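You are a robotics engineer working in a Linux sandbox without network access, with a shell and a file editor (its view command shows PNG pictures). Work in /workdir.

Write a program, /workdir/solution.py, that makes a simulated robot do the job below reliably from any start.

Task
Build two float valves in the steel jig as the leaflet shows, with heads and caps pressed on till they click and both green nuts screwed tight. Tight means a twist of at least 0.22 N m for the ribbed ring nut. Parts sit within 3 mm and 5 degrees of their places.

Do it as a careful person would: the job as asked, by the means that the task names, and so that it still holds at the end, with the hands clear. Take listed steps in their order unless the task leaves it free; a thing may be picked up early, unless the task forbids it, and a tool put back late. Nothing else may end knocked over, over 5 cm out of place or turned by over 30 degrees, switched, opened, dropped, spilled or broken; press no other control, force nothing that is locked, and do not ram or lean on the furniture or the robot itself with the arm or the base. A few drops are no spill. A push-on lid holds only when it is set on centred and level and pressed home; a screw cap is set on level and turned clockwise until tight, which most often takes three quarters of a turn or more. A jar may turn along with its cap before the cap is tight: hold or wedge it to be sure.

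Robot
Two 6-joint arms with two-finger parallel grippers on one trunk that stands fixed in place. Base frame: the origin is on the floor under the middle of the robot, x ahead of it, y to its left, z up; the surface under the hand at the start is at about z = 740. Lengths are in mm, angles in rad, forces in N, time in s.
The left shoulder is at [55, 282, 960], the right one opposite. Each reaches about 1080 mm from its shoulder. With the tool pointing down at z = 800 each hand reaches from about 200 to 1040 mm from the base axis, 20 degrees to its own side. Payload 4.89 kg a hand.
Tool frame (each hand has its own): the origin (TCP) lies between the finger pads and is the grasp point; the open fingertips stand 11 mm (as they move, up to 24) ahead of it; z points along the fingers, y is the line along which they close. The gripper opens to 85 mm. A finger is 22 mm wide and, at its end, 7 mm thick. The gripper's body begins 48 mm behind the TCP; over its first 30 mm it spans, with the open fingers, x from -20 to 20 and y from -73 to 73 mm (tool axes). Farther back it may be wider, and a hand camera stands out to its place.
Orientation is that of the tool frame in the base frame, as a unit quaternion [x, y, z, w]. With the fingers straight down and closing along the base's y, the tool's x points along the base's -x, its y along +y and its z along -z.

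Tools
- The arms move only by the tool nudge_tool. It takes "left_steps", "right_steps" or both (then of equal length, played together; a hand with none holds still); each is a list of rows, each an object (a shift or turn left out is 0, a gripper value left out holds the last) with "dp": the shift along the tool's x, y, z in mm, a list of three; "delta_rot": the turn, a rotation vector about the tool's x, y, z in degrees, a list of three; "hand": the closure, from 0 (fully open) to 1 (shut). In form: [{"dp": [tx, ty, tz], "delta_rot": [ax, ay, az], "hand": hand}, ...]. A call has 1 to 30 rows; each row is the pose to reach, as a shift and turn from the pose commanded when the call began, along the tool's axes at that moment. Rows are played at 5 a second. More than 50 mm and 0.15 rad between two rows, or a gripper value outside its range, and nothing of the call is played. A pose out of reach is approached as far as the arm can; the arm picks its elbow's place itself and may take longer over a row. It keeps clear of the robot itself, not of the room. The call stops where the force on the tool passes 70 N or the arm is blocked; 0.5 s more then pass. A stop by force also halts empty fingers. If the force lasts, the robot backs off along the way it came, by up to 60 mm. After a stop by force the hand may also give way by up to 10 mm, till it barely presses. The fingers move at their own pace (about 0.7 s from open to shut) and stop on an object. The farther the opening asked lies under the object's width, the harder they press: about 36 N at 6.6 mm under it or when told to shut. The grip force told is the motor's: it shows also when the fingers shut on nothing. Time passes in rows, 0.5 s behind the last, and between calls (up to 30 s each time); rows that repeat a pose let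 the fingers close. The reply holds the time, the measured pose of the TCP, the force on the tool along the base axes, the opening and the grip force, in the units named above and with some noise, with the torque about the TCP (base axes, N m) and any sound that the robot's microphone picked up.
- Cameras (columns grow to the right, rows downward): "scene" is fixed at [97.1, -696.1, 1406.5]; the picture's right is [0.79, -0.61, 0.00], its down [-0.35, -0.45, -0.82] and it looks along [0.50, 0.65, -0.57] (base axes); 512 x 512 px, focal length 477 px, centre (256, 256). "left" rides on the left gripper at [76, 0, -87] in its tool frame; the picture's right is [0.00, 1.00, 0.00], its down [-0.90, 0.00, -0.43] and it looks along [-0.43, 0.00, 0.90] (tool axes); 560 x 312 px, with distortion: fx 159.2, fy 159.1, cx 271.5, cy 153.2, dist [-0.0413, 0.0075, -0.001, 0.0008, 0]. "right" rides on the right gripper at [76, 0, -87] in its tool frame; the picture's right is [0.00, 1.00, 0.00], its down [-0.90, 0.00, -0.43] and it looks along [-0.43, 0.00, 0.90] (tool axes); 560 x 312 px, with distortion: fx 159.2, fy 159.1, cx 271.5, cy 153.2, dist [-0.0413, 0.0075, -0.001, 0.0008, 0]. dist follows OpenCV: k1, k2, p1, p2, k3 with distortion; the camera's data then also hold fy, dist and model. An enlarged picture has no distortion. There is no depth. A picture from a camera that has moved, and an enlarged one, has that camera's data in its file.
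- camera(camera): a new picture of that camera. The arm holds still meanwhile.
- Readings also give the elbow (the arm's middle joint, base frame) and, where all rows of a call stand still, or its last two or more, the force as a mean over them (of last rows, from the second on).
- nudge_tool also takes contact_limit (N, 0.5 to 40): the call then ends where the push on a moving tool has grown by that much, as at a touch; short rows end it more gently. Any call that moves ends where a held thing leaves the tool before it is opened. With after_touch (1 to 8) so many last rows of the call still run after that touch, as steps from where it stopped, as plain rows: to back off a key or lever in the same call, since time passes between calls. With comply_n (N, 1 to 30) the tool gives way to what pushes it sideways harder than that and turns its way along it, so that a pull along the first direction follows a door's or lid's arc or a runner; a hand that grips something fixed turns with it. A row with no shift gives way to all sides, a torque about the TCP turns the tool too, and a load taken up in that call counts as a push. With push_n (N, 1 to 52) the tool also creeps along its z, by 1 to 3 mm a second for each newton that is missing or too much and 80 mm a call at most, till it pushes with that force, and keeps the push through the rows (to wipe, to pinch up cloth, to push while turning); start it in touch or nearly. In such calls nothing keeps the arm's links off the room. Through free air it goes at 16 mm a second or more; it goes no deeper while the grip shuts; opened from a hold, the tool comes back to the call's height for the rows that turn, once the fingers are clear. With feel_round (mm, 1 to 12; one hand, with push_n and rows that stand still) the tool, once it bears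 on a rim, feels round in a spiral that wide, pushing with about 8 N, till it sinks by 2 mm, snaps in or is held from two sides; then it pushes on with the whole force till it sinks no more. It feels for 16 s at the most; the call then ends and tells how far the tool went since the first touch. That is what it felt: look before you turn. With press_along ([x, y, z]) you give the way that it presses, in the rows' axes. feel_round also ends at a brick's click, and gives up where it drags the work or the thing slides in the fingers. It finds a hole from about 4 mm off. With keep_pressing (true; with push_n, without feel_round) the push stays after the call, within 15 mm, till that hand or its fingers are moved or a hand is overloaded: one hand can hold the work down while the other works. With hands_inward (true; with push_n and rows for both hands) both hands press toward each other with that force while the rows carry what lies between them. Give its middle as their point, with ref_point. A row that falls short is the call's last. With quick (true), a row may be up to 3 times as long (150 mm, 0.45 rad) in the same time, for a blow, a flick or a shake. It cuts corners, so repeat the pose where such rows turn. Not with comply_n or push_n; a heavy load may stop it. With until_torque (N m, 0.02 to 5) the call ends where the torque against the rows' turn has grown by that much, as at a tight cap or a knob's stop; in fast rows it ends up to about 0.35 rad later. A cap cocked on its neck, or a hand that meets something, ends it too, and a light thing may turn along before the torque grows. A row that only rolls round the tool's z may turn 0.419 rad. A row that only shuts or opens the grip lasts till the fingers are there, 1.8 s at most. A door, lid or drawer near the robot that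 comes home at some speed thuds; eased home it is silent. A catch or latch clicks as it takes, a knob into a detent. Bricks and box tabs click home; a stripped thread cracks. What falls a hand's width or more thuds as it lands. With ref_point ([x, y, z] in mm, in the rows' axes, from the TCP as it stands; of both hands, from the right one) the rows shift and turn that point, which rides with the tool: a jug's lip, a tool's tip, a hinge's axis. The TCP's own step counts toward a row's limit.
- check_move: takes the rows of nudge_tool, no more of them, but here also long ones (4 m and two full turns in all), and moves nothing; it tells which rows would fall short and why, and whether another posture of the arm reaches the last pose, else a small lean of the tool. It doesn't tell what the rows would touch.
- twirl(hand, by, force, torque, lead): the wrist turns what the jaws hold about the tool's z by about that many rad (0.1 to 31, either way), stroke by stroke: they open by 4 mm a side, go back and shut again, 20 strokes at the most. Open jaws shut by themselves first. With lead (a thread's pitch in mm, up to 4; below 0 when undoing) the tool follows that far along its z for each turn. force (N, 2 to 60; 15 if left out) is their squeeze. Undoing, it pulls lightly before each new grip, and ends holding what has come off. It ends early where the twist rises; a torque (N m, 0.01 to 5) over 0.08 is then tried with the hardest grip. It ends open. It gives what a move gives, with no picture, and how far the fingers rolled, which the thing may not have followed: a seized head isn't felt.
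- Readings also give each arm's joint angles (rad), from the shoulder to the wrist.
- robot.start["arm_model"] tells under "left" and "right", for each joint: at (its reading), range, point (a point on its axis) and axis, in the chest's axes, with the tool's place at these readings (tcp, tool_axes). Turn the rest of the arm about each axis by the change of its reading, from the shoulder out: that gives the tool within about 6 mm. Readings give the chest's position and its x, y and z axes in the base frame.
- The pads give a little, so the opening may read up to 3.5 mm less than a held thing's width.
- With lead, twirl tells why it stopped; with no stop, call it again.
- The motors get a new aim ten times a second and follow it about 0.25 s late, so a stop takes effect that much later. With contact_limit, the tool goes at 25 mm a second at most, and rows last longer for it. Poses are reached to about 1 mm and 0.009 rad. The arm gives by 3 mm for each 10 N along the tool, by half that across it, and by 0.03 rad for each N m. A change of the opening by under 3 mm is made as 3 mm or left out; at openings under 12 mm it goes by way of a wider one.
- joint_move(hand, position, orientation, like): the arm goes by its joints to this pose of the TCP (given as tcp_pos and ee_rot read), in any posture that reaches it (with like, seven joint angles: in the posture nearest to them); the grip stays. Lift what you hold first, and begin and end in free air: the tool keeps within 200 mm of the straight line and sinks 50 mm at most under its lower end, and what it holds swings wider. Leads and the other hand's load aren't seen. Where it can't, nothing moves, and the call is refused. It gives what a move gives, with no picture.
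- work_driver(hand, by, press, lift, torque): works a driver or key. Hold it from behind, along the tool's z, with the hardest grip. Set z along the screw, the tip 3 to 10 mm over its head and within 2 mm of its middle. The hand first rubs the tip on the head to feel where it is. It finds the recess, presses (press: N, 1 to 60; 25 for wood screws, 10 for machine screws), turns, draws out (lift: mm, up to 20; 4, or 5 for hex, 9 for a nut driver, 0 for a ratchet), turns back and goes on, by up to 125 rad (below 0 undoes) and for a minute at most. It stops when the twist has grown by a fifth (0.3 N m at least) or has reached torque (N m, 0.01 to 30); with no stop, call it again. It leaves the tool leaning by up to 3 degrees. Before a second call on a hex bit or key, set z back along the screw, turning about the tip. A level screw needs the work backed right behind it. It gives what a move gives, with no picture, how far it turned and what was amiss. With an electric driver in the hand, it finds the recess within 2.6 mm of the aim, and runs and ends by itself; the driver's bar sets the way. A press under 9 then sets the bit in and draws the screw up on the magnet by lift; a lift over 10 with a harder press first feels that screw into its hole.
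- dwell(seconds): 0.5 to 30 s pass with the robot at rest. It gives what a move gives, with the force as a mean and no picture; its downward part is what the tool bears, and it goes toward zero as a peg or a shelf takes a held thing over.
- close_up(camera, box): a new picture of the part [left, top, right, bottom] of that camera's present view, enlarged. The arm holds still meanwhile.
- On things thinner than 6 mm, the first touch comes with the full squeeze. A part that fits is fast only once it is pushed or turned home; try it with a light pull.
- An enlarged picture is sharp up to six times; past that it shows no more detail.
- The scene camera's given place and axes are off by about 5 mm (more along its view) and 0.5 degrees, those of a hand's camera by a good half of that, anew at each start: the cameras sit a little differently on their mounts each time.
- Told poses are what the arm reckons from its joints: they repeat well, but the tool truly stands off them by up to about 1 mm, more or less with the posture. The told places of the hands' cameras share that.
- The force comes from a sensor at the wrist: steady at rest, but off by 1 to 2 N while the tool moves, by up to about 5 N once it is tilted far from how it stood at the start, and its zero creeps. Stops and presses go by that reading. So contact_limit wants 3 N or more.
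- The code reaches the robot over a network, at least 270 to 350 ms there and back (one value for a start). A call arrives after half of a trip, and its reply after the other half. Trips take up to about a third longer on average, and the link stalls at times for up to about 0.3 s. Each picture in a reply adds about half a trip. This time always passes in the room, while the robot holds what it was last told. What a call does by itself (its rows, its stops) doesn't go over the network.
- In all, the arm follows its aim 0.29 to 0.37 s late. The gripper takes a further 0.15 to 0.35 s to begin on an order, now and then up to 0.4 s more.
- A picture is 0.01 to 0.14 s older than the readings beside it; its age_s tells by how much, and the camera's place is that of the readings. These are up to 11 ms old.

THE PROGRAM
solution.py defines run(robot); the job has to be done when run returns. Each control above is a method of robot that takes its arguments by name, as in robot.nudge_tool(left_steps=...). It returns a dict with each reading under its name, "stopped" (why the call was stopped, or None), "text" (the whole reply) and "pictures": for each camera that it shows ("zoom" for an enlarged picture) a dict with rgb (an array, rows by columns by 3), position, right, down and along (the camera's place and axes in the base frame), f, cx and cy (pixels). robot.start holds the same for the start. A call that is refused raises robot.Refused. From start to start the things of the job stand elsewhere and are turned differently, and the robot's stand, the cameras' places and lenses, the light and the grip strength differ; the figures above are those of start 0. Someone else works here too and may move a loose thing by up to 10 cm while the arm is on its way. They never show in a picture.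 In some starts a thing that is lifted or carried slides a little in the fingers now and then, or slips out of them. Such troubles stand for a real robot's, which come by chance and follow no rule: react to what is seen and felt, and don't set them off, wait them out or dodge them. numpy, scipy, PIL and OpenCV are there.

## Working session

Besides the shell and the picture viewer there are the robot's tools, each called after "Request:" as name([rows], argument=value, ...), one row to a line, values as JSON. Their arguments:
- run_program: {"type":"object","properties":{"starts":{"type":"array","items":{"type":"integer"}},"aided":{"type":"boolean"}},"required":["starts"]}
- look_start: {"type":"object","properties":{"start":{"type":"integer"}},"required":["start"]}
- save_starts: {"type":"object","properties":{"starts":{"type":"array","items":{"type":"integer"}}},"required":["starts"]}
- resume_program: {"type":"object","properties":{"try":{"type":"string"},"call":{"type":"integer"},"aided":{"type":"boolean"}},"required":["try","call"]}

Start 0 reads:
clock: 0.0
left_tcp_pos: [617.3, 264.7, 1042.1]
left_ee_rot: [-0.001, 1.0, 0.0, 0.0]
left_wrist_force: [0.0, 0.0, 0.0]
left_wrist_torque: [0.0, 0.0, 0.0]
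left_opening: 85.2
left_gripper_force: 0.2
left_joint angles: [0.038, 0.194, 0.0, 1.616, 1.81, 1.571, 0.04]
left_elbow: [142.0, 410.0, 1377.1]
right_tcp_pos: [548.8, -225.3, 1027.9]
right_ee_rot: [0.0, 1.0, 0.0, 0.001]
right_wrist_force: [0.0, 0.0, 0.0]
right_wrist_torque: [0.0, 0.0, 0.0]
right_opening: 85.2
right_gripper_force: 0.0
right_joint angles: [0.122, 0.079, 0.0, 1.787, 1.868, 1.571, 0.122]
right_elbow: [91.7, -409.0, 1383.9]
chest position: [-0.3, 0.0, 959.8]
chest axes: [[1.0, 0.0, 0.0], [0.0, 1.0, 0.0], [0.0, 0.0, 1.0]]
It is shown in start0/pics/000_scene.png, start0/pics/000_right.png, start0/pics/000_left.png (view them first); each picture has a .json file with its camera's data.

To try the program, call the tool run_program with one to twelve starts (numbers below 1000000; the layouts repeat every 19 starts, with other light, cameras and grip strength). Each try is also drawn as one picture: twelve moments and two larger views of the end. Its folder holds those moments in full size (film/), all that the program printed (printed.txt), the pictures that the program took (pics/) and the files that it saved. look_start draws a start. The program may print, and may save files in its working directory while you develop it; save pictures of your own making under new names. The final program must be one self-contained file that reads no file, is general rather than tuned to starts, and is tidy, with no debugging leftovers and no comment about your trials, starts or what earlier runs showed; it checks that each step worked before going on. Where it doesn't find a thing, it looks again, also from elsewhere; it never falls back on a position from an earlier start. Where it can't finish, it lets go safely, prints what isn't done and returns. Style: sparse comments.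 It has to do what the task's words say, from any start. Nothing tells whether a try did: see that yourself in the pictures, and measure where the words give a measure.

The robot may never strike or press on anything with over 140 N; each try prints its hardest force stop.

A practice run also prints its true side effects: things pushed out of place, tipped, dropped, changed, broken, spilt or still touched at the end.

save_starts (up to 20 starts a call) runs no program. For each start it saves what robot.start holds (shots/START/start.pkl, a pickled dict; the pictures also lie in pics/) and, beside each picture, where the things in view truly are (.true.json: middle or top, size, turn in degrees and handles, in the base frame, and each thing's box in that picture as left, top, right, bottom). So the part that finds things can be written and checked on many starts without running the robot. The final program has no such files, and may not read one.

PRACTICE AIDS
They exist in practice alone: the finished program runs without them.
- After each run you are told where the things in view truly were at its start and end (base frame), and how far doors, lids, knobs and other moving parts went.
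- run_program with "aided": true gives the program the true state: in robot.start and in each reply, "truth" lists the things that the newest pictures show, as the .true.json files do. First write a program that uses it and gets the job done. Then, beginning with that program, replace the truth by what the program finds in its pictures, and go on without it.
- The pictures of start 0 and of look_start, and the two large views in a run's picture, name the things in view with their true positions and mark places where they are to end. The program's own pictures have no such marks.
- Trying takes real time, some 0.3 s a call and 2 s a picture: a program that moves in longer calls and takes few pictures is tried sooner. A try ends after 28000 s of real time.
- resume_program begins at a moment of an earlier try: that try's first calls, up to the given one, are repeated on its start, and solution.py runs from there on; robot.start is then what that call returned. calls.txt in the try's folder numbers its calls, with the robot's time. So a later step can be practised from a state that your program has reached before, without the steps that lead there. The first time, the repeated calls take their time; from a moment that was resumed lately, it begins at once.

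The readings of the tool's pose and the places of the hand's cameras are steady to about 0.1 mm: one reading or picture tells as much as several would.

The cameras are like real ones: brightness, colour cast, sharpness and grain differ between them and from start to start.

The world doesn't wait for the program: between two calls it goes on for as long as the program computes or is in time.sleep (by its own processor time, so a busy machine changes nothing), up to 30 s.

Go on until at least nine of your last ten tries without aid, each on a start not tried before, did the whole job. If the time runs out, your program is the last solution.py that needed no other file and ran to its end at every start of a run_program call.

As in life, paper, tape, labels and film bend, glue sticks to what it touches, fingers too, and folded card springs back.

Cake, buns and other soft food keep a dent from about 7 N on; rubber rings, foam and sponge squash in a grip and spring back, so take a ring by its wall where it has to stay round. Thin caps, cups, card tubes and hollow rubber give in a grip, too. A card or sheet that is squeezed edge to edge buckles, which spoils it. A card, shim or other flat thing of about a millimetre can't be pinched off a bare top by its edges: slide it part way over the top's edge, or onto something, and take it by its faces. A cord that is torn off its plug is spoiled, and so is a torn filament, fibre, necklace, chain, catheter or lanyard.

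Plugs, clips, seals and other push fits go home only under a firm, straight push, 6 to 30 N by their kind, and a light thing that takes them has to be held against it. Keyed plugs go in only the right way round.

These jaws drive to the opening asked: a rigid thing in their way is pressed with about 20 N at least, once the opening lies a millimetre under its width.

```bash
cd /workdir; ls -laR . | head -50; for f in start0/pics/*.json; do echo $f; cat $f; echo; done; nproc; free -g; python3 -V
```

```text
.:
total 16
drwxr-xr-x  4 agent agent 4096 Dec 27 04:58 .
drwxr-xr-x 22 root  root  4096 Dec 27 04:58 ..
drwxr-xr-x  2 agent agent 4096 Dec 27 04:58 pics
drwxr-xr-x  3 agent agent 4096 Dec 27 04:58 start0

./pics:
total 8
drwxr-xr-x 2 agent agent 4096 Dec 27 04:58 .
drwxr-xr-x 4 agent agent 4096 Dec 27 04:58 ..

./start0:
total 12
drwxr-xr-x 3 agent agent 4096 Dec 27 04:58 .
drwxr-xr-x 4 agent agent 4096 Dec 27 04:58 ..
drwxr-xr-x 2 agent agent 4096 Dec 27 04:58 pics

./start0/pics:
total 912
drwxr-xr-x 2 agent agent   4096 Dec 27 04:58 .
drwxr-xr-x 3 agent agent   4096 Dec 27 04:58 ..
-rw-r--r-- 1 agent agent    271 Jan  1  1970 000_left.json
-rw-r--r-- 1 agent agent 240411 Jan  1  1970 000_left.png
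-rw-r--r-- 1 agent agent    274 Jan  1  1970 000_right.json
-rw-r--r-- 1 agent agent 268974 Jan  1  1970 000_right.png
-rw-r--r-- 1 agent agent    196 Jan  1  1970 000_scene.json
-rw-r--r-- 1 agent agent 398651 Jan  1  1970 000_scene.png
start0/pics/000_left.json
{"position": [540.3, 265.9, 1129.2], "right": [-0.0019, 1.0, 0.0004], "down": [0.9031, 0.0015, 0.4295], "along": [0.4295, 0.0011, -0.9031], "f": 159.2, "cx": 271.5, "cy": 153.2, "fy": 159.1, "dist": [-0.0413, 0.0075, -0.001, 0.0008, 0], "model": "radial", "age_s": 0.108}
start0/pics/000_right.json
{"position": [471.6, -224.5, 1115.2], "right": [-0.0006, 1.0, -0.0007], "down": [0.9021, 0.0008, 0.4315], "along": [0.4315, -0.0004, -0.9021], "f": 159.2, "cx": 271.5, "cy": 153.2, "fy": 159.1, "dist": [-0.0413, 0.0075, -0.001, 0.0008, 0], "model": "radial", "age_s": 0.082}
start0/pics/000_scene.json
{"position": [97.1, -696.1, 1406.5], "right": [0.7941, -0.6078, 0.0], "down": [-0.3464, -0.4525, -0.8217], "along": [0.4994, 0.6525, -0.5699], "f": 477.3, "cx": 256.0, "cy": 256.0, "age_s": 0.104}
2
               total        used        free      shared  buff/cache   available
Mem:               3           0           3           0           0           3
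Swap:              0           0           0
Python 3.13.15
```

View /workdir/start0/pics/000_scene.png

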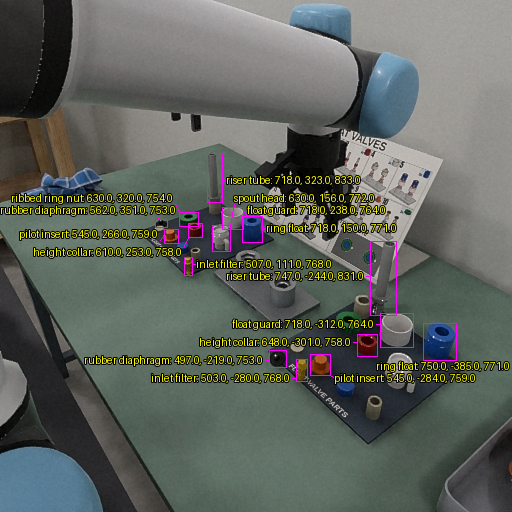

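View /workdir/start0/pics/000_right.png

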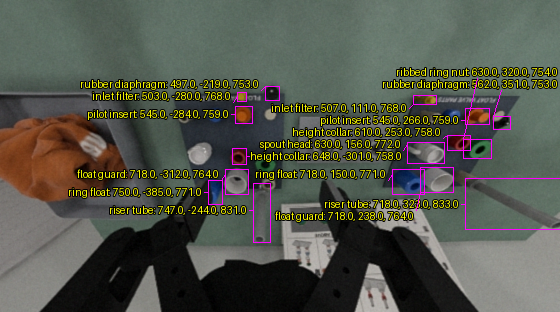

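View /workdir/start0/pics/000_left.png

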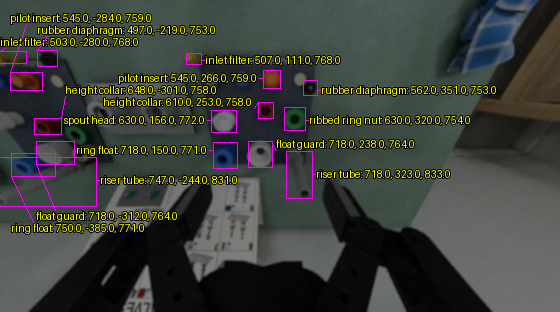

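Request:
save_starts(starts=[0,1,2,3,4,5,6,7,8,9,10,11,12,13,14,15,16,17,18])

```text
shots/0: start.pkl, pics/000_scene.true.json, pics/000_right.true.json, pics/000_left.true.json
shots/1: start.pkl, pics/000_scene.true.json, pics/000_right.true.json, pics/000_left.true.json
shots/2: start.pkl, pics/000_scene.true.json, pics/000_right.true.json, pics/000_left.true.json
shots/3: start.pkl, pics/000_scene.true.json, pics/000_right.true.json, pics/000_left.true.json
shots/4: start.pkl, pics/000_scene.true.json, pics/000_right.true.json, pics/000_left.true.json
shots/5: start.pkl, pics/000_scene.true.json, pics/000_right.true.json, pics/000_left.true.json
shots/6: start.pkl, pics/000_scene.true.json, pics/000_right.true.json, pics/000_left.true.json
shots/7: start.pkl, pics/000_scene.true.json, pics/000_right.true.json, pics/000_left.true.json
shots/8: start.pkl, pics/000_scene.true.json, pics/000_right.true.json, pics/000_left.true.json
shots/9: start.pkl, pics/000_scene.true.json, pics/000_right.true.json, pics/000_left.true.json
shots/10: start.pkl, pics/000_scene.true.json, pics/000_right.true.json, pics/000_left.true.json
shots/11: start.pkl, pics/000_scene.true.json, pics/000_right.true.json, pics/000_left.true.json
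shots/12: start.pkl, pics/000_scene.true.json, pics/000_right.true.json, pics/000_left.true.json
shots/13: start.pkl, pics/000_scene.true.json, pics/000_right.true.json, pics/000_left.true.json
shots/14: start.pkl, pics/000_scene.true.json, pics/000_right.true.json, pics/000_left.true.json
shots/15: start.pkl, pics/000_scene.true.json, pics/000_right.true.json, pics/000_left.true.json
shots/16: start.pkl, pics/000_scene.true.json, pics/000_right.true.json, pics/000_left.true.json
shots/17: start.pkl, pics/000_scene.true.json, pics/000_right.true.json, pics/000_left.true.json
shots/18: start.pkl, pics/000_scene.true.json, pics/000_right.true.json, pics/000_left.true.json
```

```bash
cd /workdir; ls -R shots/0; cat shots/0/pics/000_scene.true.json; echo; python3 -c "
import pickle
d=pickle.load(open('shots/0/start.pkl','rb'))
for k,v in d.items():
    if k=='pictures':
        for c,p in v.items(): print(c,{a:(b if a!='rgb' else b.shape) for a,b in p.items()})
    else: print(k,':',v)
"
```

```text
shots/0:
pics
start.pkl

shots/0/pics:
000_left.json
000_left.png
000_left.true.json
000_right.json
000_right.png
000_right.true.json
000_scene.json
000_scene.png
000_scene.true.json
{"time_s": 0.0, "things": [{"name": "riser tube", "centre": [718.0, 323.0, 833.0], "size": [40.0, 40.0, 170.0], "yaw": -90.0, "tilt": 0, "foot_top_z": [748.0, 918.0], "box": [207, 153, 222, 202]}, {"name": "height collar", "centre": [610.0, 253.0, 758.0], "size": [34.0, 34.0, 24.0], "yaw": -67.0, "tilt": 0, "foot_top_z": [746.0, 770.0], "box": [188, 223, 202, 237]}, {"name": "float guard", "centre": [718.0, 238.0, 764.0], "size": [57.0, 57.0, 36.0], "yaw": -90.0, "tilt": 0, "foot_top_z": [746.0, 782.0], "box": [222, 207, 243, 229]}, {"name": "ring float", "centre": [718.0, 150.0, 771.0], "size": [49.0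, 49.0, 50.0], "yaw": -90.0, "tilt": 0, "foot_top_z": [746.0, 796.0], "box": [242, 216, 262, 242]}, {"name": "inlet filter", "centre": [507.0, 111.0, 768.0], "size": [18.0, 18.0, 44.0], "yaw": 148.0, "tilt": 0, "foot_top_z": [746.0, 790.0], "box": [184, 257, 192, 275]}, {"name": "rubber diaphragm", "centre": [562.0, 351.0, 753.0], "size": [32.0, 32.0, 14.0], "yaw": -36.0, "tilt": 0, "foot_top_z": [746.0, 760.0], "box": [155, 219, 167, 227]}, {"name": "pilot insert", "centre": [545.0, 266.0, 759.0], "size": [37.0, 37.0, 27.0], "yaw": -90.0, "tilt": 0, "foot_top_z": [746.0, 773.0], "box": [164, 229, 178, 243]}, {"name": "riser tube", "centre": [747.0, -244.0, 831.0], "size": [40.0, 40.0, 170.0], "yaw": -41.0, "tilt": 0, "foot_top_z": [746.0, 916.0], "box": [370, 241, 396, 315]}, {"name": "height collar", "centre": [648.0, -301.0, 758.0], "size": [34.0, 34.0, 24.0], "yaw": -90.0, "tilt": 0, "foot_top_z": [746.0, 770.0], "box": [357, 334, 377, 356]}, {"name": "float guard", "centre": [718.0, -312.0, 764.0], "size": [57.0, 57.0, 36.0], "yaw": -90.0, "tilt": 0, "foot_top_z": [746.0, 782.0], "box": [380, 313, 413, 347]}, {"name": "ring float", "centre": [750.0, -385.0, 771.0], "size": [49.0, 49.0, 50.0], "yaw": 115.0, "tilt": 0, "foot_top_z": [746.0, 796.0], "box": [423, 323, 456, 360]}, {"name": "inlet filter", "centre": [503.0, -280.0, 768.0], "size": [18.0, 18.0, 44.0], "yaw": 92.0, "tilt": 0, "foot_top_z": [746.0, 790.0], "box": [296, 359, 307, 381]}, {"name": "rubber diaphragm", "centre": [497.0, -219.0, 753.0], "size": [32.0, 32.0, 14.0], "yaw": -171.0, "tilt": 24, "foot_top_z": [739.0, 766.0], "box": [269, 350, 286, 367]}, {"name": "pilot insert", "centre": [545.0, -284.0, 759.0], "size": [37.0, 37.0, 27.0], "yaw": -90.0, "tilt": 0, "foot_top_z": [746.0, 773.0], "box": [310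, 354, 330, 375]}, {"name": "spout head", "centre": [630.0, 156.0, 772.0], "size": [56.0, 42.0, 52.0], "yaw": -90.0, "tilt": 0, "foot_top_z": [746.0, 798.0], "box": [212, 225, 230, 251]}, {"name": "ribbed ring nut", "centre": [630.0, 320.0, 754.0], "size": [50.0, 50.0, 16.0], "yaw": -90.0, "tilt": 0, "foot_top_z": [746.0, 762.0], "box": [179, 212, 198, 226]}]}
stopped : None
text : clock: 0.0
left_tcp_pos: [617.3, 264.7, 1042.1]
left_ee_rot: [-0.001, 1.0, 0.0, 0.0]
left_wrist_force: [0.0, 0.0, 0.0]
left_wrist_torque: [0.0, 0.0, 0.0]
left_opening: 85.2
left_gripper_force: 0.2
left_joint angles: [0.038, 0.194, 0.0, 1.616, 1.81, 1.571, 0.04]
left_elbow: [142.0, 410.0, 1377.1]
right_tcp_pos: [548.8, -225.3, 1027.9]
right_ee_rot: [0.0, 1.0, 0.0, 0.001]
right_wrist_force: [0.0, 0.0, 0.0]
right_wrist_torque: [0.0, 0.0, 0.0]
right_opening: 85.2
right_gripper_force: 0.0
right_joint angles: [0.122, 0.079, 0.0, 1.787, 1.868, 1.571, 0.122]
right_elbow: [91.7, -409.0, 1383.9]
chest position: [-0.3, 0.0, 959.8]
chest axes: [[1.0, 0.0, 0.0], [0.0, 1.0, 0.0], [0.0, 0.0, 1.0]]
clock : 0.0
left_tcp_pos : [617.3, 264.7, 1042.1]
left_ee_rot : [-0.001, 1.0, 0.0, 0.0]
left_wrist_force : [0.0, 0.0, 0.0]
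left_wrist_torque : [0.0, 0.0, 0.0]
left_opening : 85.2
left_gripper_force : 0.2
left_joint angles : [0.038, 0.194, 0.0, 1.616, 1.81, 1.571, 0.04]
left_elbow : [142.0, 410.0, 1377.1]
right_tcp_pos : [548.8, -225.3, 1027.9]
right_ee_rot : [0.0, 1.0, 0.0, 0.001]
right_wrist_force : [0.0, 0.0, 0.0]
right_wrist_torque : [0.0, 0.0, 0.0]
right_opening : 85.2
right_gripper_force : 0.0
right_joint angles : [0.122, 0.079, 0.0, 1.787, 1.868, 1.571, 0.122]
right_elbow : [91.7, -409.0, 1383.9]
chest position : [-0.3, 0.0, 959.8]
chest axes : [[1.0, 0.0, 0.0], [0.0, 1.0, 0.0], [0.0, 0.0, 1.0]]
scene {'position': array([  97.1, -696.1, 1406.5]), 'right': array([ 0.7941, -0.6078,  0.    ]), 'down': array([-0.3464, -0.4525, -0.8217]), 'along': array([ 0.4994,  0.6525, -0.5699]), 'f': 477.3, 'cx': 256.0, 'cy': 256.0, 'age_s': 0.104, 'rgb': (512, 512, 3)}
right {'position': array([ 471.6, -224.5, 1115.2]), 'right': array([-6.e-04,  1.e+00, -7.e-04]), 'down': array([9.021e-01, 8.000e-04, 4.315e-01]), 'along': array([ 4.315e-01, -4.000e-04, -9.021e-01]), 'f': 159.2, 'cx': 271.5, 'cy': 153.2, 'fy': 159.1, 'dist': array([-0.0413,  0.0075, -0.001 ,  0.0008,  0.    ]), 'model': 'radial', 'age_s': 0.082, 'rgb': (312, 560, 3)}
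left {'position': array([ 540.3,  265.9, 1129.2]), 'right': array([-1.9e-03,  1.0e+00,  4.0e-04]), 'down': array([0.9031, 0.0015, 0.4295]), 'along': array([ 0.4295,  0.0011, -0.9031]), 'f': 159.2, 'cx': 271.5, 'cy': 153.2, 'fy': 159.1, 'dist': array([-0.0413,  0.0075, -0.001 ,  0.0008,  0.    ]), 'model': 'radial', 'age_s': 0.108, 'rgb': (312, 560, 3)}
arm_model : {'left': {'at': [0.03805, 0.19373, 0.0, 1.61617, 1.81026, 1.5708, 0.03944], 'range': [[-2.96706, 2.96706], [-1.65806, 1.95477], [0.0, 0.0], [0.03491, 2.86234], [-1.15192, 4.76475], [-2.96706, 2.96706], [-3.05433, 3.05433]], 'point': [[60.0, 420.0, 0.0], [54.8, 282.1, 0.0], [54.8, 282.1, 0.0], [141.5, 409.9, 417.0], [522.1, 395.4, 324.2], [517.2, 268.5, 324.2], [617.2, 264.7, 224.2]], 'axis': [[0.0, 0.0, -1.0], [0.038, 0.9993, 0.0], [0.0, 0.0, 0.0], [0.038, 0.9993, 0.0], [-0.038, -0.9993, 0.0], [0.9993, -0.038, 0.0002], [-0.0002, -0.0001, 1.0]], 'slides': [False, False, False, False, False, False, False], 'tcp': [617.2, 264.7, 82.1], 'tool_axes': [[-1.0, -0.0014, -0.0002], [-0.0014, 1.0, 0.0001], [0.0002, 0.0001, -1.0]]}, 'right': {'at': [0.12182, 0.07837, 0.0, 1.78704, 1.8675, 1.57149, 0.122], 'range': [[-2.96706, 2.96706], [-1.65806, 1.95477], [0.0, 0.0], [0.03491, 2.86234], [-1.15192, 4.76475], [-2.96706, 2.96706], [-3.05433, 3.05433]], 'point': [[60.0, -420.0, 0.0], [43.2, -283.0, 0.0], [43.2, -283.0, 0.0], [92.2, -409.0, 423.7], [464.5, -363.4, 309.8], [449.1, -237.4, 309.8], [548.6, -225.3, 210.0]], 'axis': [[0.0, 0.0, 1.0], [-0.1215, 0.9926, 0.0], [0.0, 0.0, 0.0], [-0.1215, 0.9926, 0.0], [0.1215, -0.9926, 0.0], [-0.9926, -0.1215, -0.0019], [0.002, -0.0005, -1.0]], 'slides': [False, False, False, False, False, False, False], 'tcp': [548.8, -225.4, 68.0], 'tool_axes': [[-1.0, 0.0001, -0.002], [0.0001, 1.0,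 -0.0005], [0.002, -0.0005, -1.0]]}}
```

```bash
cd /workdir; python3 -c "
from PIL import Image
ims=[Image.open(f'shots/{i}/pics/000_scene.png') for i in range(19)]
for k in range(0,19,6):
    W=Image.new('RGB',(1536,1024))
    for j,im in enumerate(ims[k:k+6]): W.paste(im,((j%3)*512,(j//3)*512))
    W.save(f'/tmp/m{k}.png')
"; pip list 2>/dev/null
```

```text
(no output)
```

View /tmp/m0.png

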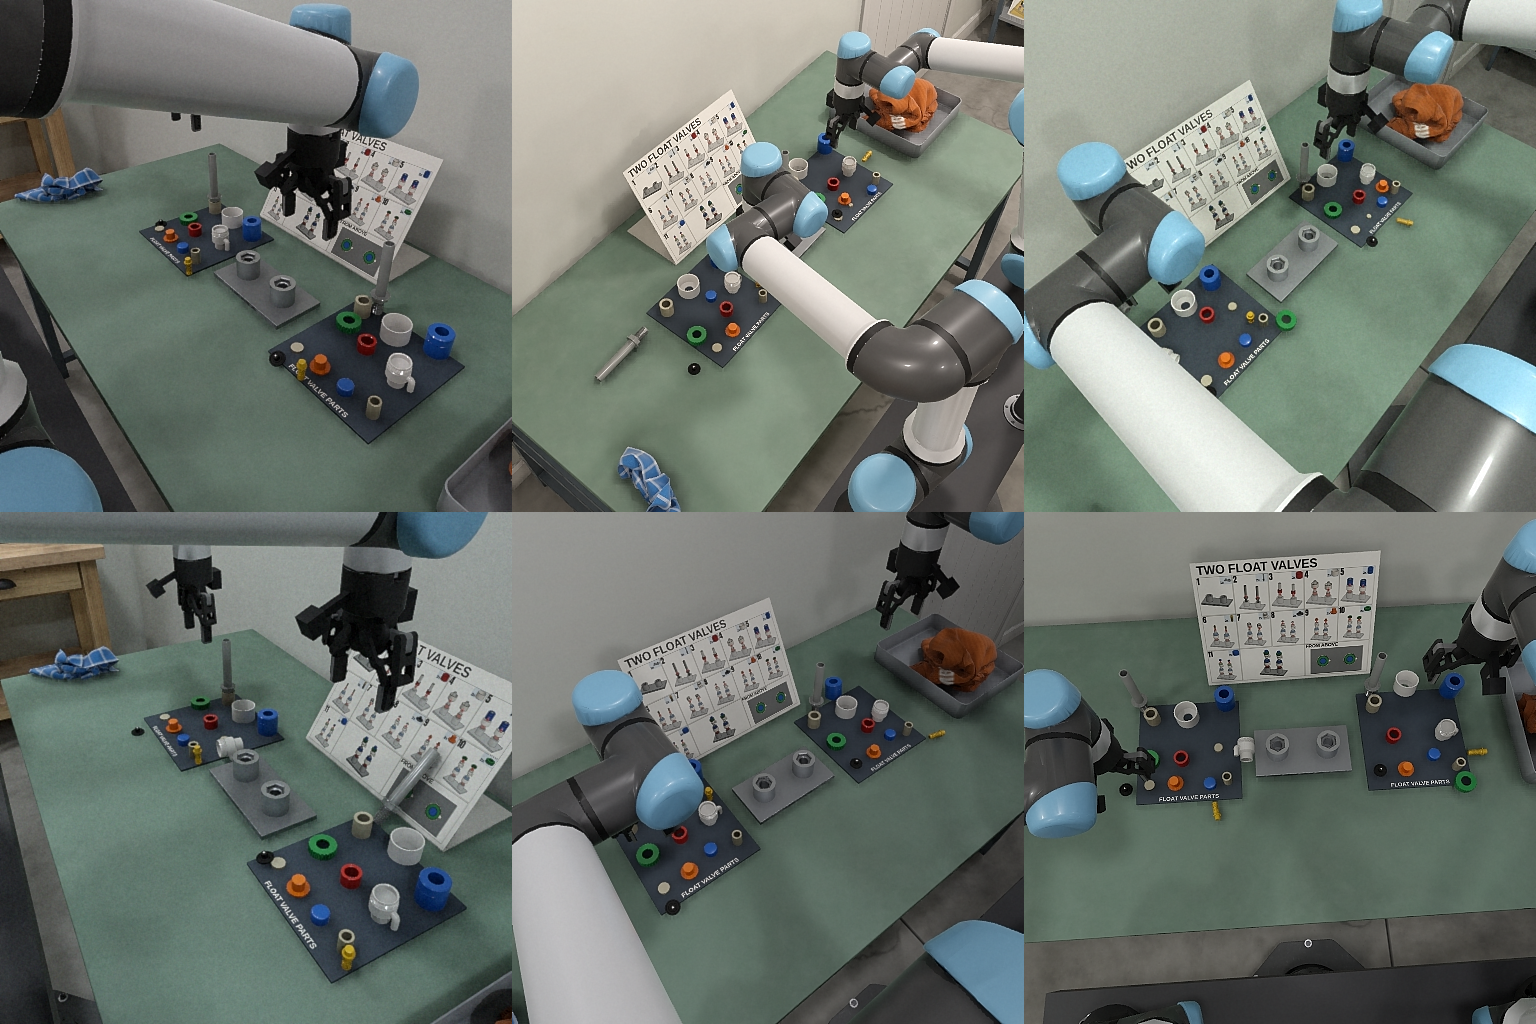

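View /tmp/m6.png

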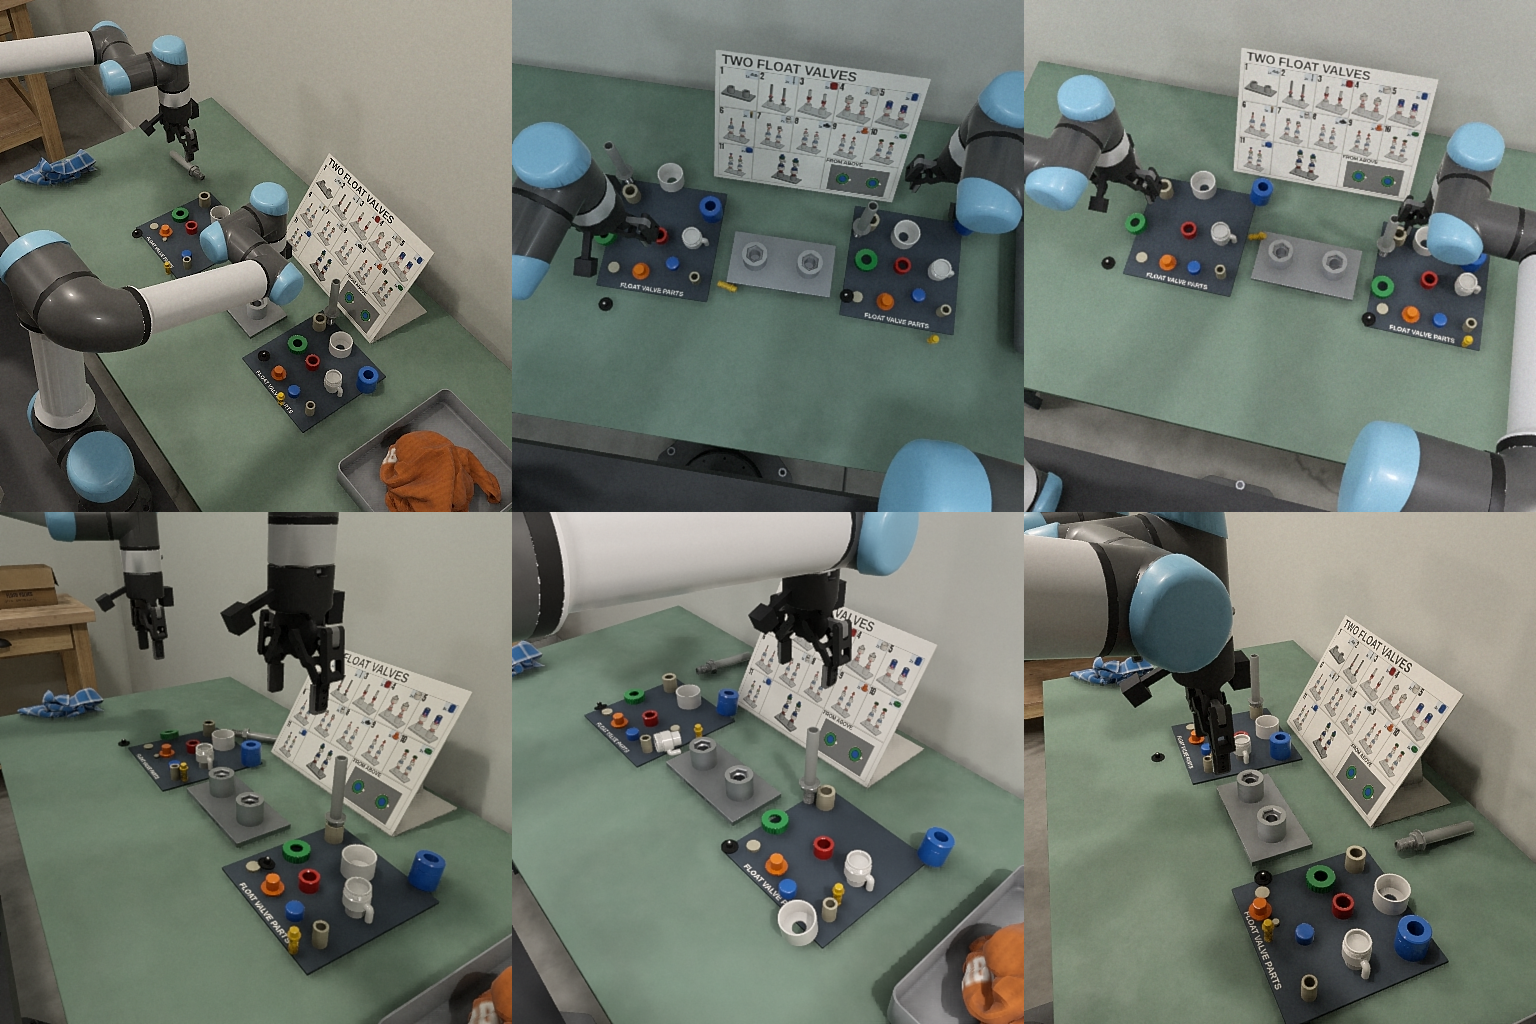

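```bash
cd /workdir; python3 -c "
import json
for i in range(19):
    seen={}
    for c in ['scene','left','right']:
        for t in json.load(open(f'shots/{i}/pics/000_{c}.true.json'))['things']:
            seen[(t['name'],tuple(t['centre']))]=t
    print(i,len(seen))
    if i<4:
        for k in sorted(seen): t=seen[k]; print('   ',t['name'],t['centre'],t['size'],t['yaw'],t['tilt'],t['foot_top_z'],{a:b for a,b in t.items() if a not in ('name','centre','size','yaw','tilt','foot_top_z','box')})
"; python3 -c "import numpy,scipy,cv2,PIL;print(numpy.__version__,scipy.__version__,cv2.__version__,PIL.__version__)"; python3 -c "import matplotlib" 
```

```text
0 16
    float guard [718.0, -312.0, 764.0] [57.0, 57.0, 36.0] -90.0 0 [746.0, 782.0] {}
    float guard [718.0, 238.0, 764.0] [57.0, 57.0, 36.0] -90.0 0 [746.0, 782.0] {}
    height collar [610.0, 253.0, 758.0] [34.0, 34.0, 24.0] -67.0 0 [746.0, 770.0] {}
    height collar [648.0, -301.0, 758.0] [34.0, 34.0, 24.0] -90.0 0 [746.0, 770.0] {}
    inlet filter [503.0, -280.0, 768.0] [18.0, 18.0, 44.0] 92.0 0 [746.0, 790.0] {}
    inlet filter [507.0, 111.0, 768.0] [18.0, 18.0, 44.0] 148.0 0 [746.0, 790.0] {}
    pilot insert [545.0, -284.0, 759.0] [37.0, 37.0, 27.0] -90.0 0 [746.0, 773.0] {}
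    pilot insert [545.0, 266.0, 759.0] [37.0, 37.0, 27.0] -90.0 0 [746.0, 773.0] {}
    ribbed ring nut [630.0, 320.0, 754.0] [50.0, 50.0, 16.0] -90.0 0 [746.0, 762.0] {}
    ring float [718.0, 150.0, 771.0] [49.0, 49.0, 50.0] -90.0 0 [746.0, 796.0] {}
    ring float [750.0, -385.0, 771.0] [49.0, 49.0, 50.0] 115.0 0 [746.0, 796.0] {}
    riser tube [718.0, 323.0, 833.0] [40.0, 40.0, 170.0] -90.0 0 [748.0, 918.0] {}
    riser tube [747.0, -244.0, 831.0] [40.0, 40.0, 170.0] -41.0 0 [746.0, 916.0] {}
    rubber diaphragm [497.0, -219.0, 753.0] [32.0, 32.0, 14.0] -171.0 24 [739.0, 766.0] {}
    rubber diaphragm [562.0, 351.0, 753.0] [32.0, 32.0, 14.0] -36.0 0 [746.0, 760.0] {}
    spout head [630.0, 156.0, 772.0] [56.0, 42.0, 52.0] -90.0 0 [746.0, 798.0] {}
1 16
    float guard [768.0, 188.0, 764.0] [57.0, 57.0, 36.0] -90.0 0 [746.0, 782.0] {}
    float guard [796.0, -338.0, 764.0] [57.0, 57.0, 36.0] 6.0 0 [746.0, 782.0] {}
    height collar [646.0, 179.0, 758.0] [34.0, 34.0, 24.0] 97.0 0 [746.0, 770.0] {}
    height collar [679.0, -355.0, 758.0] [34.0, 34.0, 24.0] -92.0 0 [746.0, 770.0] {}
    inlet filter [632.0, 64.0, 768.0] [18.0, 18.0, 44.0] -6.0 0 [746.0, 790.0] {}
    inlet filter [669.0, -525.0, 748.0] [18.0, 18.0, 44.0] 1.0 85 [735.0, 761.0] {}
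    pilot insert [595.0, 216.0, 759.0] [37.0, 37.0, 27.0] -90.0 0 [746.0, 773.0] {}
    pilot insert [620.0, -329.0, 759.0] [37.0, 37.0, 27.0] 75.0 0 [746.0, 773.0] {}
    ribbed ring nut [656.0, 284.0, 754.0] [50.0, 50.0, 16.0] 132.0 0 [746.0, 762.0] {}
    ring float [766.0, 67.0, 771.0] [49.0, 49.0, 50.0] -52.0 0 [746.0, 796.0] {}
    ring float [790.0, -472.0, 771.0] [49.0, 49.0, 50.0] 101.0 0 [746.0, 796.0] {}
    riser tube [767.0, 437.0, 757.0] [40.0, 40.0, 170.0] -179.0 94 [727.0, 787.0] {}
    riser tube [778.0, -243.0, 831.0] [40.0, 40.0, 170.0] 75.0 0 [746.0, 916.0] {}
    rubber diaphragm [604.0, 355.0, 747.0] [32.0, 32.0, 14.0] 160.0 0 [740.0, 754.0] {}
    rubber diaphragm [607.0, -270.0, 759.0] [32.0, 32.0, 14.0] -148.0 0 [752.0, 766.0] {}
    spout head [680.0, 106.0, 772.0] [56.0, 42.0, 52.0] -90.0 0 [746.0, 798.0] {}
2 16
    float guard [718.0, -312.0, 764.0] [57.0, 57.0, 36.0] -90.0 0 [746.0, 782.0] {}
    float guard [718.0, 238.0, 764.0] [57.0, 57.0, 36.0] -90.0 0 [746.0, 782.0] {}
    height collar [603.0, -314.0, 758.0] [34.0, 34.0, 24.0] 19.0 0 [746.0, 770.0] {}
    height collar [656.0, 221.0, 758.0] [34.0, 34.0, 24.0] 166.0 0 [746.0, 770.0] {}
    inlet filter [461.0, -335.0, 748.0] [18.0, 18.0, 44.0] 109.0 85 [735.0, 761.0] {}
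    inlet filter [571.0, 158.0, 768.0] [18.0, 18.0, 44.0] -22.0 0 [746.0, 790.0] {}
    pilot insert [545.0, 266.0, 759.0] [37.0, 37.0, 27.0] -90.0 0 [746.0, 773.0] {}
    pilot insert [577.0, -392.0, 759.0] [37.0, 37.0, 27.0] -1.0 0 [746.0, 773.0] {}
    ribbed ring nut [508.0, 103.0, 752.0] [50.0, 50.0, 16.0] -178.0 9 [739.0, 765.0] {}
    ring float [718.0, 150.0, 771.0] [49.0, 49.0, 50.0] -90.0 0 [746.0, 796.0] {}
    ring float [735.0, -422.0, 771.0] [49.0, 49.0, 50.0] 162.0 0 [746.0, 796.0] {}
    riser tube [750.0, -242.0, 831.0] [40.0, 40.0, 170.0] 19.0 0 [746.0, 916.0] {}
    riser tube [891.0, 341.0, 757.0] [40.0, 40.0, 170.0] 89.0 94 [727.0, 787.0] {}
    rubber diaphragm [489.0, -224.0, 751.0] [32.0, 32.0, 14.0] 89.0 14 [740.0, 761.0] {}
    rubber diaphragm [520.0, 343.0, 753.0] [32.0, 32.0, 14.0] 101.0 0 [746.0, 760.0] {}
    spout head [642.0, 361.0, 762.0] [56.0, 42.0, 52.0] 116.0 90 [727.0, 797.0] {}
3 16
    float guard [718.0, 238.0, 764.0] [57.0, 57.0, 36.0] -90.0 0 [746.0, 782.0] {}
    float guard [751.0, -305.0, 764.0] [57.0, 57.0, 36.0] -111.0 0 [746.0, 782.0] {}
    height collar [630.0, -310.0, 758.0] [34.0, 34.0, 24.0] -90.0 0 [746.0, 770.0] {}
    height collar [630.0, 240.0, 758.0] [34.0, 34.0, 24.0] -90.0 0 [746.0, 770.0] {}
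    inlet filter [531.0, -431.0, 768.0] [18.0, 18.0, 44.0] 162.0 0 [746.0, 790.0] {}
    inlet filter [543.0, 115.0, 768.0] [18.0, 18.0, 44.0] -116.0 0 [746.0, 790.0] {}
    pilot insert [545.0, -284.0, 759.0] [37.0, 37.0, 27.0] -90.0 0 [746.0, 773.0] {}
    pilot insert [545.0, 266.0, 759.0] [37.0, 37.0, 27.0] -90.0 0 [746.0, 773.0] {}
    ribbed ring nut [649.0, 345.0, 754.0] [50.0, 50.0, 16.0] 166.0 0 [746.0, 762.0] {}
    ring float [718.0, -400.0, 771.0] [49.0, 49.0, 50.0] -90.0 0 [746.0, 796.0] {}
    ring float [739.0, 154.0, 771.0] [49.0, 49.0, 50.0] 83.0 0 [746.0, 796.0] {}
    riser tube [718.0, 323.0, 833.0] [40.0, 40.0, 170.0] -90.0 0 [748.0, 918.0] {}
    riser tube [817.0, -219.0, 809.0] [40.0, 40.0, 170.0] 88.0 42 [732.0, 886.0] {}
    rubber diaphragm [468.0, 307.0, 747.0] [32.0, 32.0, 14.0] 93.0 0 [740.0, 754.0] {}
    rubber diaphragm [531.0, -200.0, 756.0] [32.0, 32.0, 14.0] 90.0 13 [745.0, 768.0] {}
    spout head [619.0, 108.0, 762.0] [56.0, 42.0, 52.0] -99.0 90 [727.0, 797.0] {}
4 16
5 16
6 16
7 16
8 16
9 16
10 16
11 16
12 16
13 16
14 16
15 16
16 16
17 16
18 16
2.3.5 1.16.1 4.12.0 12.3.0Traceback (most recent call last):
  File "<string>", line 1, in <module>
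    import matplotlib
ModuleNotFoundError: No module named 'matplotlib'
```

```bash
cd /workdir; cat > solution.py <<'EOF'
import numpy as np
from PIL import Image
def run(robot):
    n=0
    def z(cam,box):
        r=robot.close_up(camera=cam,box=box)
        p=r['pictures']['zoom']
        print(cam,box,p['rgb'].shape,{k:v for k,v in p.items() if k!='rgb'},r['clock'] if 'clock' in r else None)
        return r
    r=z('scene',[195,40,425,210])
    print(r['text'])
    for y in (60,100,135):
        for x in (200,270,340):
            z('scene',[x,y,x+80,y+70])
EOF
```

```text
(no output)
```

Request:
run_program(starts=[7])

```text
start 7: the program ran to its end; ended at 5 s after 10 calls; force stops 0; side effects: none; picture: runs/002_start7/film.png
truly, at the start (base frame, mm): riser tube middle [757.0, 292.0, 831.0], turned -19.0 degrees; height collar middle [630.0, 190.0, 758.0], turned -90.0 degrees; float guard middle [772.0, 193.0, 762.0], turned -59.0 degrees; ring float middle [705.0, 85.0, 771.0], turned -119.0 degrees; inlet filter middle [541.0, 21.0, 748.0], turned -15.0 degrees; rubber diaphragm middle [462.0, 279.0, 747.0], turned 7.0 degrees; pilot insert middle [545.0, 216.0, 759.0], turned -90.0 degrees; riser tube middle [709.0, -252.0, 831.0], turned -175.0 degrees; height collar middle [644.0, -354.0, 758.0], turned -92.0 degrees; float guard middle [716.0, -354.0, 764.0], turned -106.0 degrees; ring float middle [767.0, -494.0, 769.0], turned 17.0 degrees; inlet filter middle [491.0, -432.0, 762.0], turned 149.0 degrees; rubber diaphragm middle [560.0, -240.0, 756.0], turned 69.0 degrees; pilot insert middle [559.0, -326.0, 759.0], turned -92.0 degrees; spout head middle [630.0, 106.0, 772.0], turned -90.0 degrees; ribbed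 ring nut middle [616.0, 313.0, 754.0], turned -37.0 degrees
truly, at the end (base frame, mm): riser tube middle [757.0, 292.0, 831.0], turned -19.0 degrees; height collar middle [630.0, 190.0, 758.0], turned -90.0 degrees; float guard middle [772.0, 193.0, 762.0], turned -59.0 degrees; ring float middle [705.0, 85.0, 771.0], turned -119.0 degrees; inlet filter middle [541.0, 21.0, 748.0], turned -15.0 degrees; rubber diaphragm middle [462.0, 279.0, 747.0], turned 7.0 degrees; pilot insert middle [545.0, 216.0, 759.0], turned -90.0 degrees; riser tube middle [709.0, -252.0, 831.0], turned -175.0 degrees; height collar middle [644.0, -354.0, 758.0], turned -92.0 degrees; float guard middle [716.0, -354.0, 764.0], turned -106.0 degrees; ring float middle [767.0, -494.0, 769.0], turned 17.0 degrees; inlet filter middle [491.0, -432.0, 762.0], turned 149.0 degrees; rubber diaphragm middle [560.0, -240.0, 756.0], turned 69.0 degrees; pilot insert middle [559.0, -326.0, 759.0], turned -92.0 degrees; spout head middle [630.0, 106.0, 772.0], turned -90.0 degrees; ribbed ring nut middle [616.0, 313.0, 754.0], turned -37.0 degrees
, 3) {'position': array([ 305.6,  -98. , 1861.9]), 'right': array([ 0.1581, -0.9874,  0.    ]), 'down': array([-0.9496, -0.1521, -0.274 ]), 'along': array([ 0.2705,  0.0433, -0.9617]), 'f': 3299.1, 'cx': 358.4, 'cy': 1286.4, 'age_s': 0.045} None
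scene [270, 60, 350, 130] (512, 512, 3) {'position': array([ 305.6,  -98. , 1861.9]), 'right': array([ 0.1581, -0.9874,  0.    ]), 'down': array([-0.9496, -0.1521, -0.274 ]), 'along': array([ 0.2705,  0.0433, -0.9617]), 'f': 3299.1, 'cx': -89.6, 'cy': 1286.4, 'age_s': 0.037} None
scene [340, 60, 420, 130] (512, 512, 3) {'position': array([ 305.6,  -98. , 1861.9]), 'right': array([ 0.1581, -0.9874,  0.    ]), 'down': array([-0.9496, -0.1521, -0.274 ]), 'along': array([ 0.2705,  0.0433, -0.9617]), 'f': 3299.1, 'cx': -537.6, 'cy': 1286.4, 'age_s': 0.043} None
scene [200, 100, 280, 170] (512, 512, 3) {'position': array([ 305.6,  -98. , 1861.9]), 'right': array([ 0.1581, -0.9874,  0.    ]), 'down': array([-0.9496, -0.1521, -0.274 ]), 'along': array([ 0.2705,  0.0433, -0.9617]), 'f': 3299.1, 'cx': 358.4, 'cy': 1030.4, 'age_s': 0.035} None
scene [270, 100, 350, 170] (512, 512, 3) {'position': array([ 305.6,  -98. , 1861.9]), 'right': array([ 0.1581, -0.9874,  0.    ]), 'down': array([-0.9496, -0.1521, -0.274 ]), 'along': array([ 0.2705,  0.0433, -0.9617]), 'f': 3299.1, 'cx': -89.6, 'cy': 1030.4, 'age_s': 0.017} None
scene [340, 100, 420, 170] (512, 512, 3) {'position': array([ 305.6,  -98. , 1861.9]), 'right': array([ 0.1581, -0.9874,  0.    ]), 'down': array([-0.9496, -0.1521, -0.274 ]), 'along': array([ 0.2705,  0.0433, -0.9617]), 'f': 3299.1, 'cx': -537.6, 'cy': 1030.4, 'age_s': 0.045} None
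scene [200, 135, 280, 205] (512, 512, 3) {'position': array([ 305.6,  -98. , 1861.9]), 'right': array([ 0.1581, -0.9874,  0.    ]), 'down': array([-0.9496, -0.1521, -0.274 ]), 'along': array([ 0.2705,  0.0433, -0.9617]), 'f': 3299.1, 'cx': 358.4, 'cy': 806.4, 'age_s': 0.018} None
scene [270, 135, 350, 205] (512, 512, 3) {'position': array([ 305.6,  -98. , 1861.9]), 'right': array([ 0.1581, -0.9874,  0.    ]), 'down': array([-0.9496, -0.1521, -0.274 ]), 'along': array([ 0.2705,  0.0433, -0.9617]), 'f': 3299.1, 'cx': -89.6, 'cy': 806.4, 'age_s': 0.037} None
scene [340, 135, 420, 205] (512, 512, 3) {'position': array([ 305.6,  -98. , 1861.9]), 'right': array([ 0.1581, -0.9874,  0.    ]), 'down': array([-0.9496, -0.1521, -0.274 ]), 'along': array([ 0.2705,  0.0433, -0.9617]), 'f': 3299.1, 'cx': -537.6, 'cy': 806.4, 'age_s': 0.035} None
```

```bash
cd /workdir; ls -R runs/002_start7; cat runs/002_start7/printed.txt | head -30; cat runs/002_start7/calls.txt
```

```text
runs/002_start7:
calls.txt
film
film.png
pics
printed.txt
solution.py

runs/002_start7/film:
00_0s.png
01_0s.png
02_0s.png
03_0s.png
04_0s.png
05_0s.png
06_5s.png
07_5s.png
08_5s.png
09_5s.png
10_5s.png
11_5s.png

runs/002_start7/pics:
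000_left.json
000_left.png
000_right.json
000_right.png
000_scene.json
000_scene.png
001_zoom.json
001_zoom.png
002_zoom.json
002_zoom.png
003_zoom.json
003_zoom.png
004_zoom.json
004_zoom.png
005_zoom.json
005_zoom.png
006_zoom.json
006_zoom.png
007_zoom.json
007_zoom.png
008_zoom.json
008_zoom.png
009_zoom.json
009_zoom.png
010_zoom.json
010_zoom.png
scene [195, 40, 425, 210] (512, 512, 3) {'position': array([ 305.6,  -98. , 1861.9]), 'right': array([ 0.1581, -0.9874,  0.    ]), 'down': array([-0.9496, -0.1521, -0.274 ]), 'along': array([ 0.2705,  0.0433, -0.9617]), 'f': 1147.5, 'cx': 135.8, 'cy': 547.6, 'age_s': 0.043} None
2.23 times; it has an f, cx and cy of its own
scene [200, 60, 280, 130] (512, 512, 3) {'position': array([ 305.6,  -98. , 1861.9]), 'right': array([ 0.1581, -0.9874,  0.    ]), 'down': array([-0.9496, -0.1521, -0.274 ]), 'along': array([ 0.2705,  0.0433, -0.9617]), 'f': 3299.1, 'cx': 358.4, 'cy': 1286.4, 'age_s': 0.045} None
scene [270, 60, 350, 130] (512, 512, 3) {'position': array([ 305.6,  -98. , 1861.9]), 'right': array([ 0.1581, -0.9874,  0.    ]), 'down': array([-0.9496, -0.1521, -0.274 ]), 'along': array([ 0.2705,  0.0433, -0.9617]), 'f': 3299.1, 'cx': -89.6, 'cy': 1286.4, 'age_s': 0.037} None
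scene [340, 60, 420, 130] (512, 512, 3) {'position': array([ 305.6,  -98. , 1861.9]), 'right': array([ 0.1581, -0.9874,  0.    ]), 'down': array([-0.9496, -0.1521, -0.274 ]), 'along': array([ 0.2705,  0.0433, -0.9617]), 'f': 3299.1, 'cx': -537.6, 'cy': 1286.4, 'age_s': 0.043} None
scene [200, 100, 280, 170] (512, 512, 3) {'position': array([ 305.6,  -98. , 1861.9]), 'right': array([ 0.1581, -0.9874,  0.    ]), 'down': array([-0.9496, -0.1521, -0.274 ]), 'along': array([ 0.2705,  0.0433, -0.9617]), 'f': 3299.1, 'cx': 358.4, 'cy': 1030.4, 'age_s': 0.035} None
scene [270, 100, 350, 170] (512, 512, 3) {'position': array([ 305.6,  -98. , 1861.9]), 'right': array([ 0.1581, -0.9874,  0.    ]), 'down': array([-0.9496, -0.1521, -0.274 ]), 'along': array([ 0.2705,  0.0433, -0.9617]), 'f': 3299.1, 'cx': -89.6, 'cy': 1030.4, 'age_s': 0.017} None
scene [340, 100, 420, 170] (512, 512, 3) {'position': array([ 305.6,  -98. , 1861.9]), 'right': array([ 0.1581, -0.9874,  0.    ]), 'down': array([-0.9496, -0.1521, -0.274 ]), 'along': array([ 0.2705,  0.0433, -0.9617]), 'f': 3299.1, 'cx': -537.6, 'cy': 1030.4, 'age_s': 0.045} None
scene [200, 135, 280, 205] (512, 512, 3) {'position': array([ 305.6,  -98. , 1861.9]), 'right': array([ 0.1581, -0.9874,  0.    ]), 'down': array([-0.9496, -0.1521, -0.274 ]), 'along': array([ 0.2705,  0.0433, -0.9617]), 'f': 3299.1, 'cx': 358.4, 'cy': 806.4, 'age_s': 0.018} None
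scene [270, 135, 350, 205] (512, 512, 3) {'position': array([ 305.6,  -98. , 1861.9]), 'right': array([ 0.1581, -0.9874,  0.    ]), 'down': array([-0.9496, -0.1521, -0.274 ]), 'along': array([ 0.2705,  0.0433, -0.9617]), 'f': 3299.1, 'cx': -89.6, 'cy': 806.4, 'age_s': 0.037} None
scene [340, 135, 420, 205] (512, 512, 3) {'position': array([ 305.6,  -98. , 1861.9]), 'right': array([ 0.1581, -0.9874,  0.    ]), 'down': array([-0.9496, -0.1521, -0.274 ]), 'along': array([ 0.2705,  0.0433, -0.9617]), 'f': 3299.1, 'cx': -537.6, 'cy': 806.4, 'age_s': 0.035} None
1 0.2 s close_up
2 0.7 s close_up
3 1.2 s close_up
4 1.8 s close_up
5 2.2 s close_up
6 2.7 s close_up
7 3.3 s close_up
8 3.9 s close_up
9 4.4 s close_up
10 4.9 s close_up
```

View /workdir/runs/002_start7/pics/001_zoom.png

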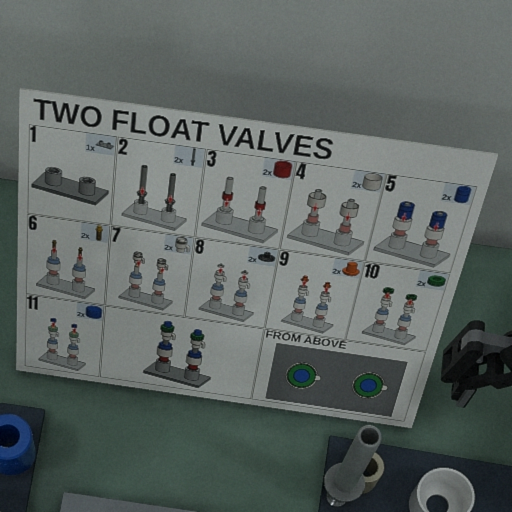

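```bash
cd /workdir; python3 -c "
from PIL import Image
W=Image.new('RGB',(512+896,512+480))
k=2
for y in (0,256,480):
    for x in (0,448,896):
        W.paste(Image.open(f'runs/002_start7/pics/{k:03d}_zoom.png'),(x,y)); k+=1
W.save('/tmp/leaf.png')
"
```

```text
(no output)
```

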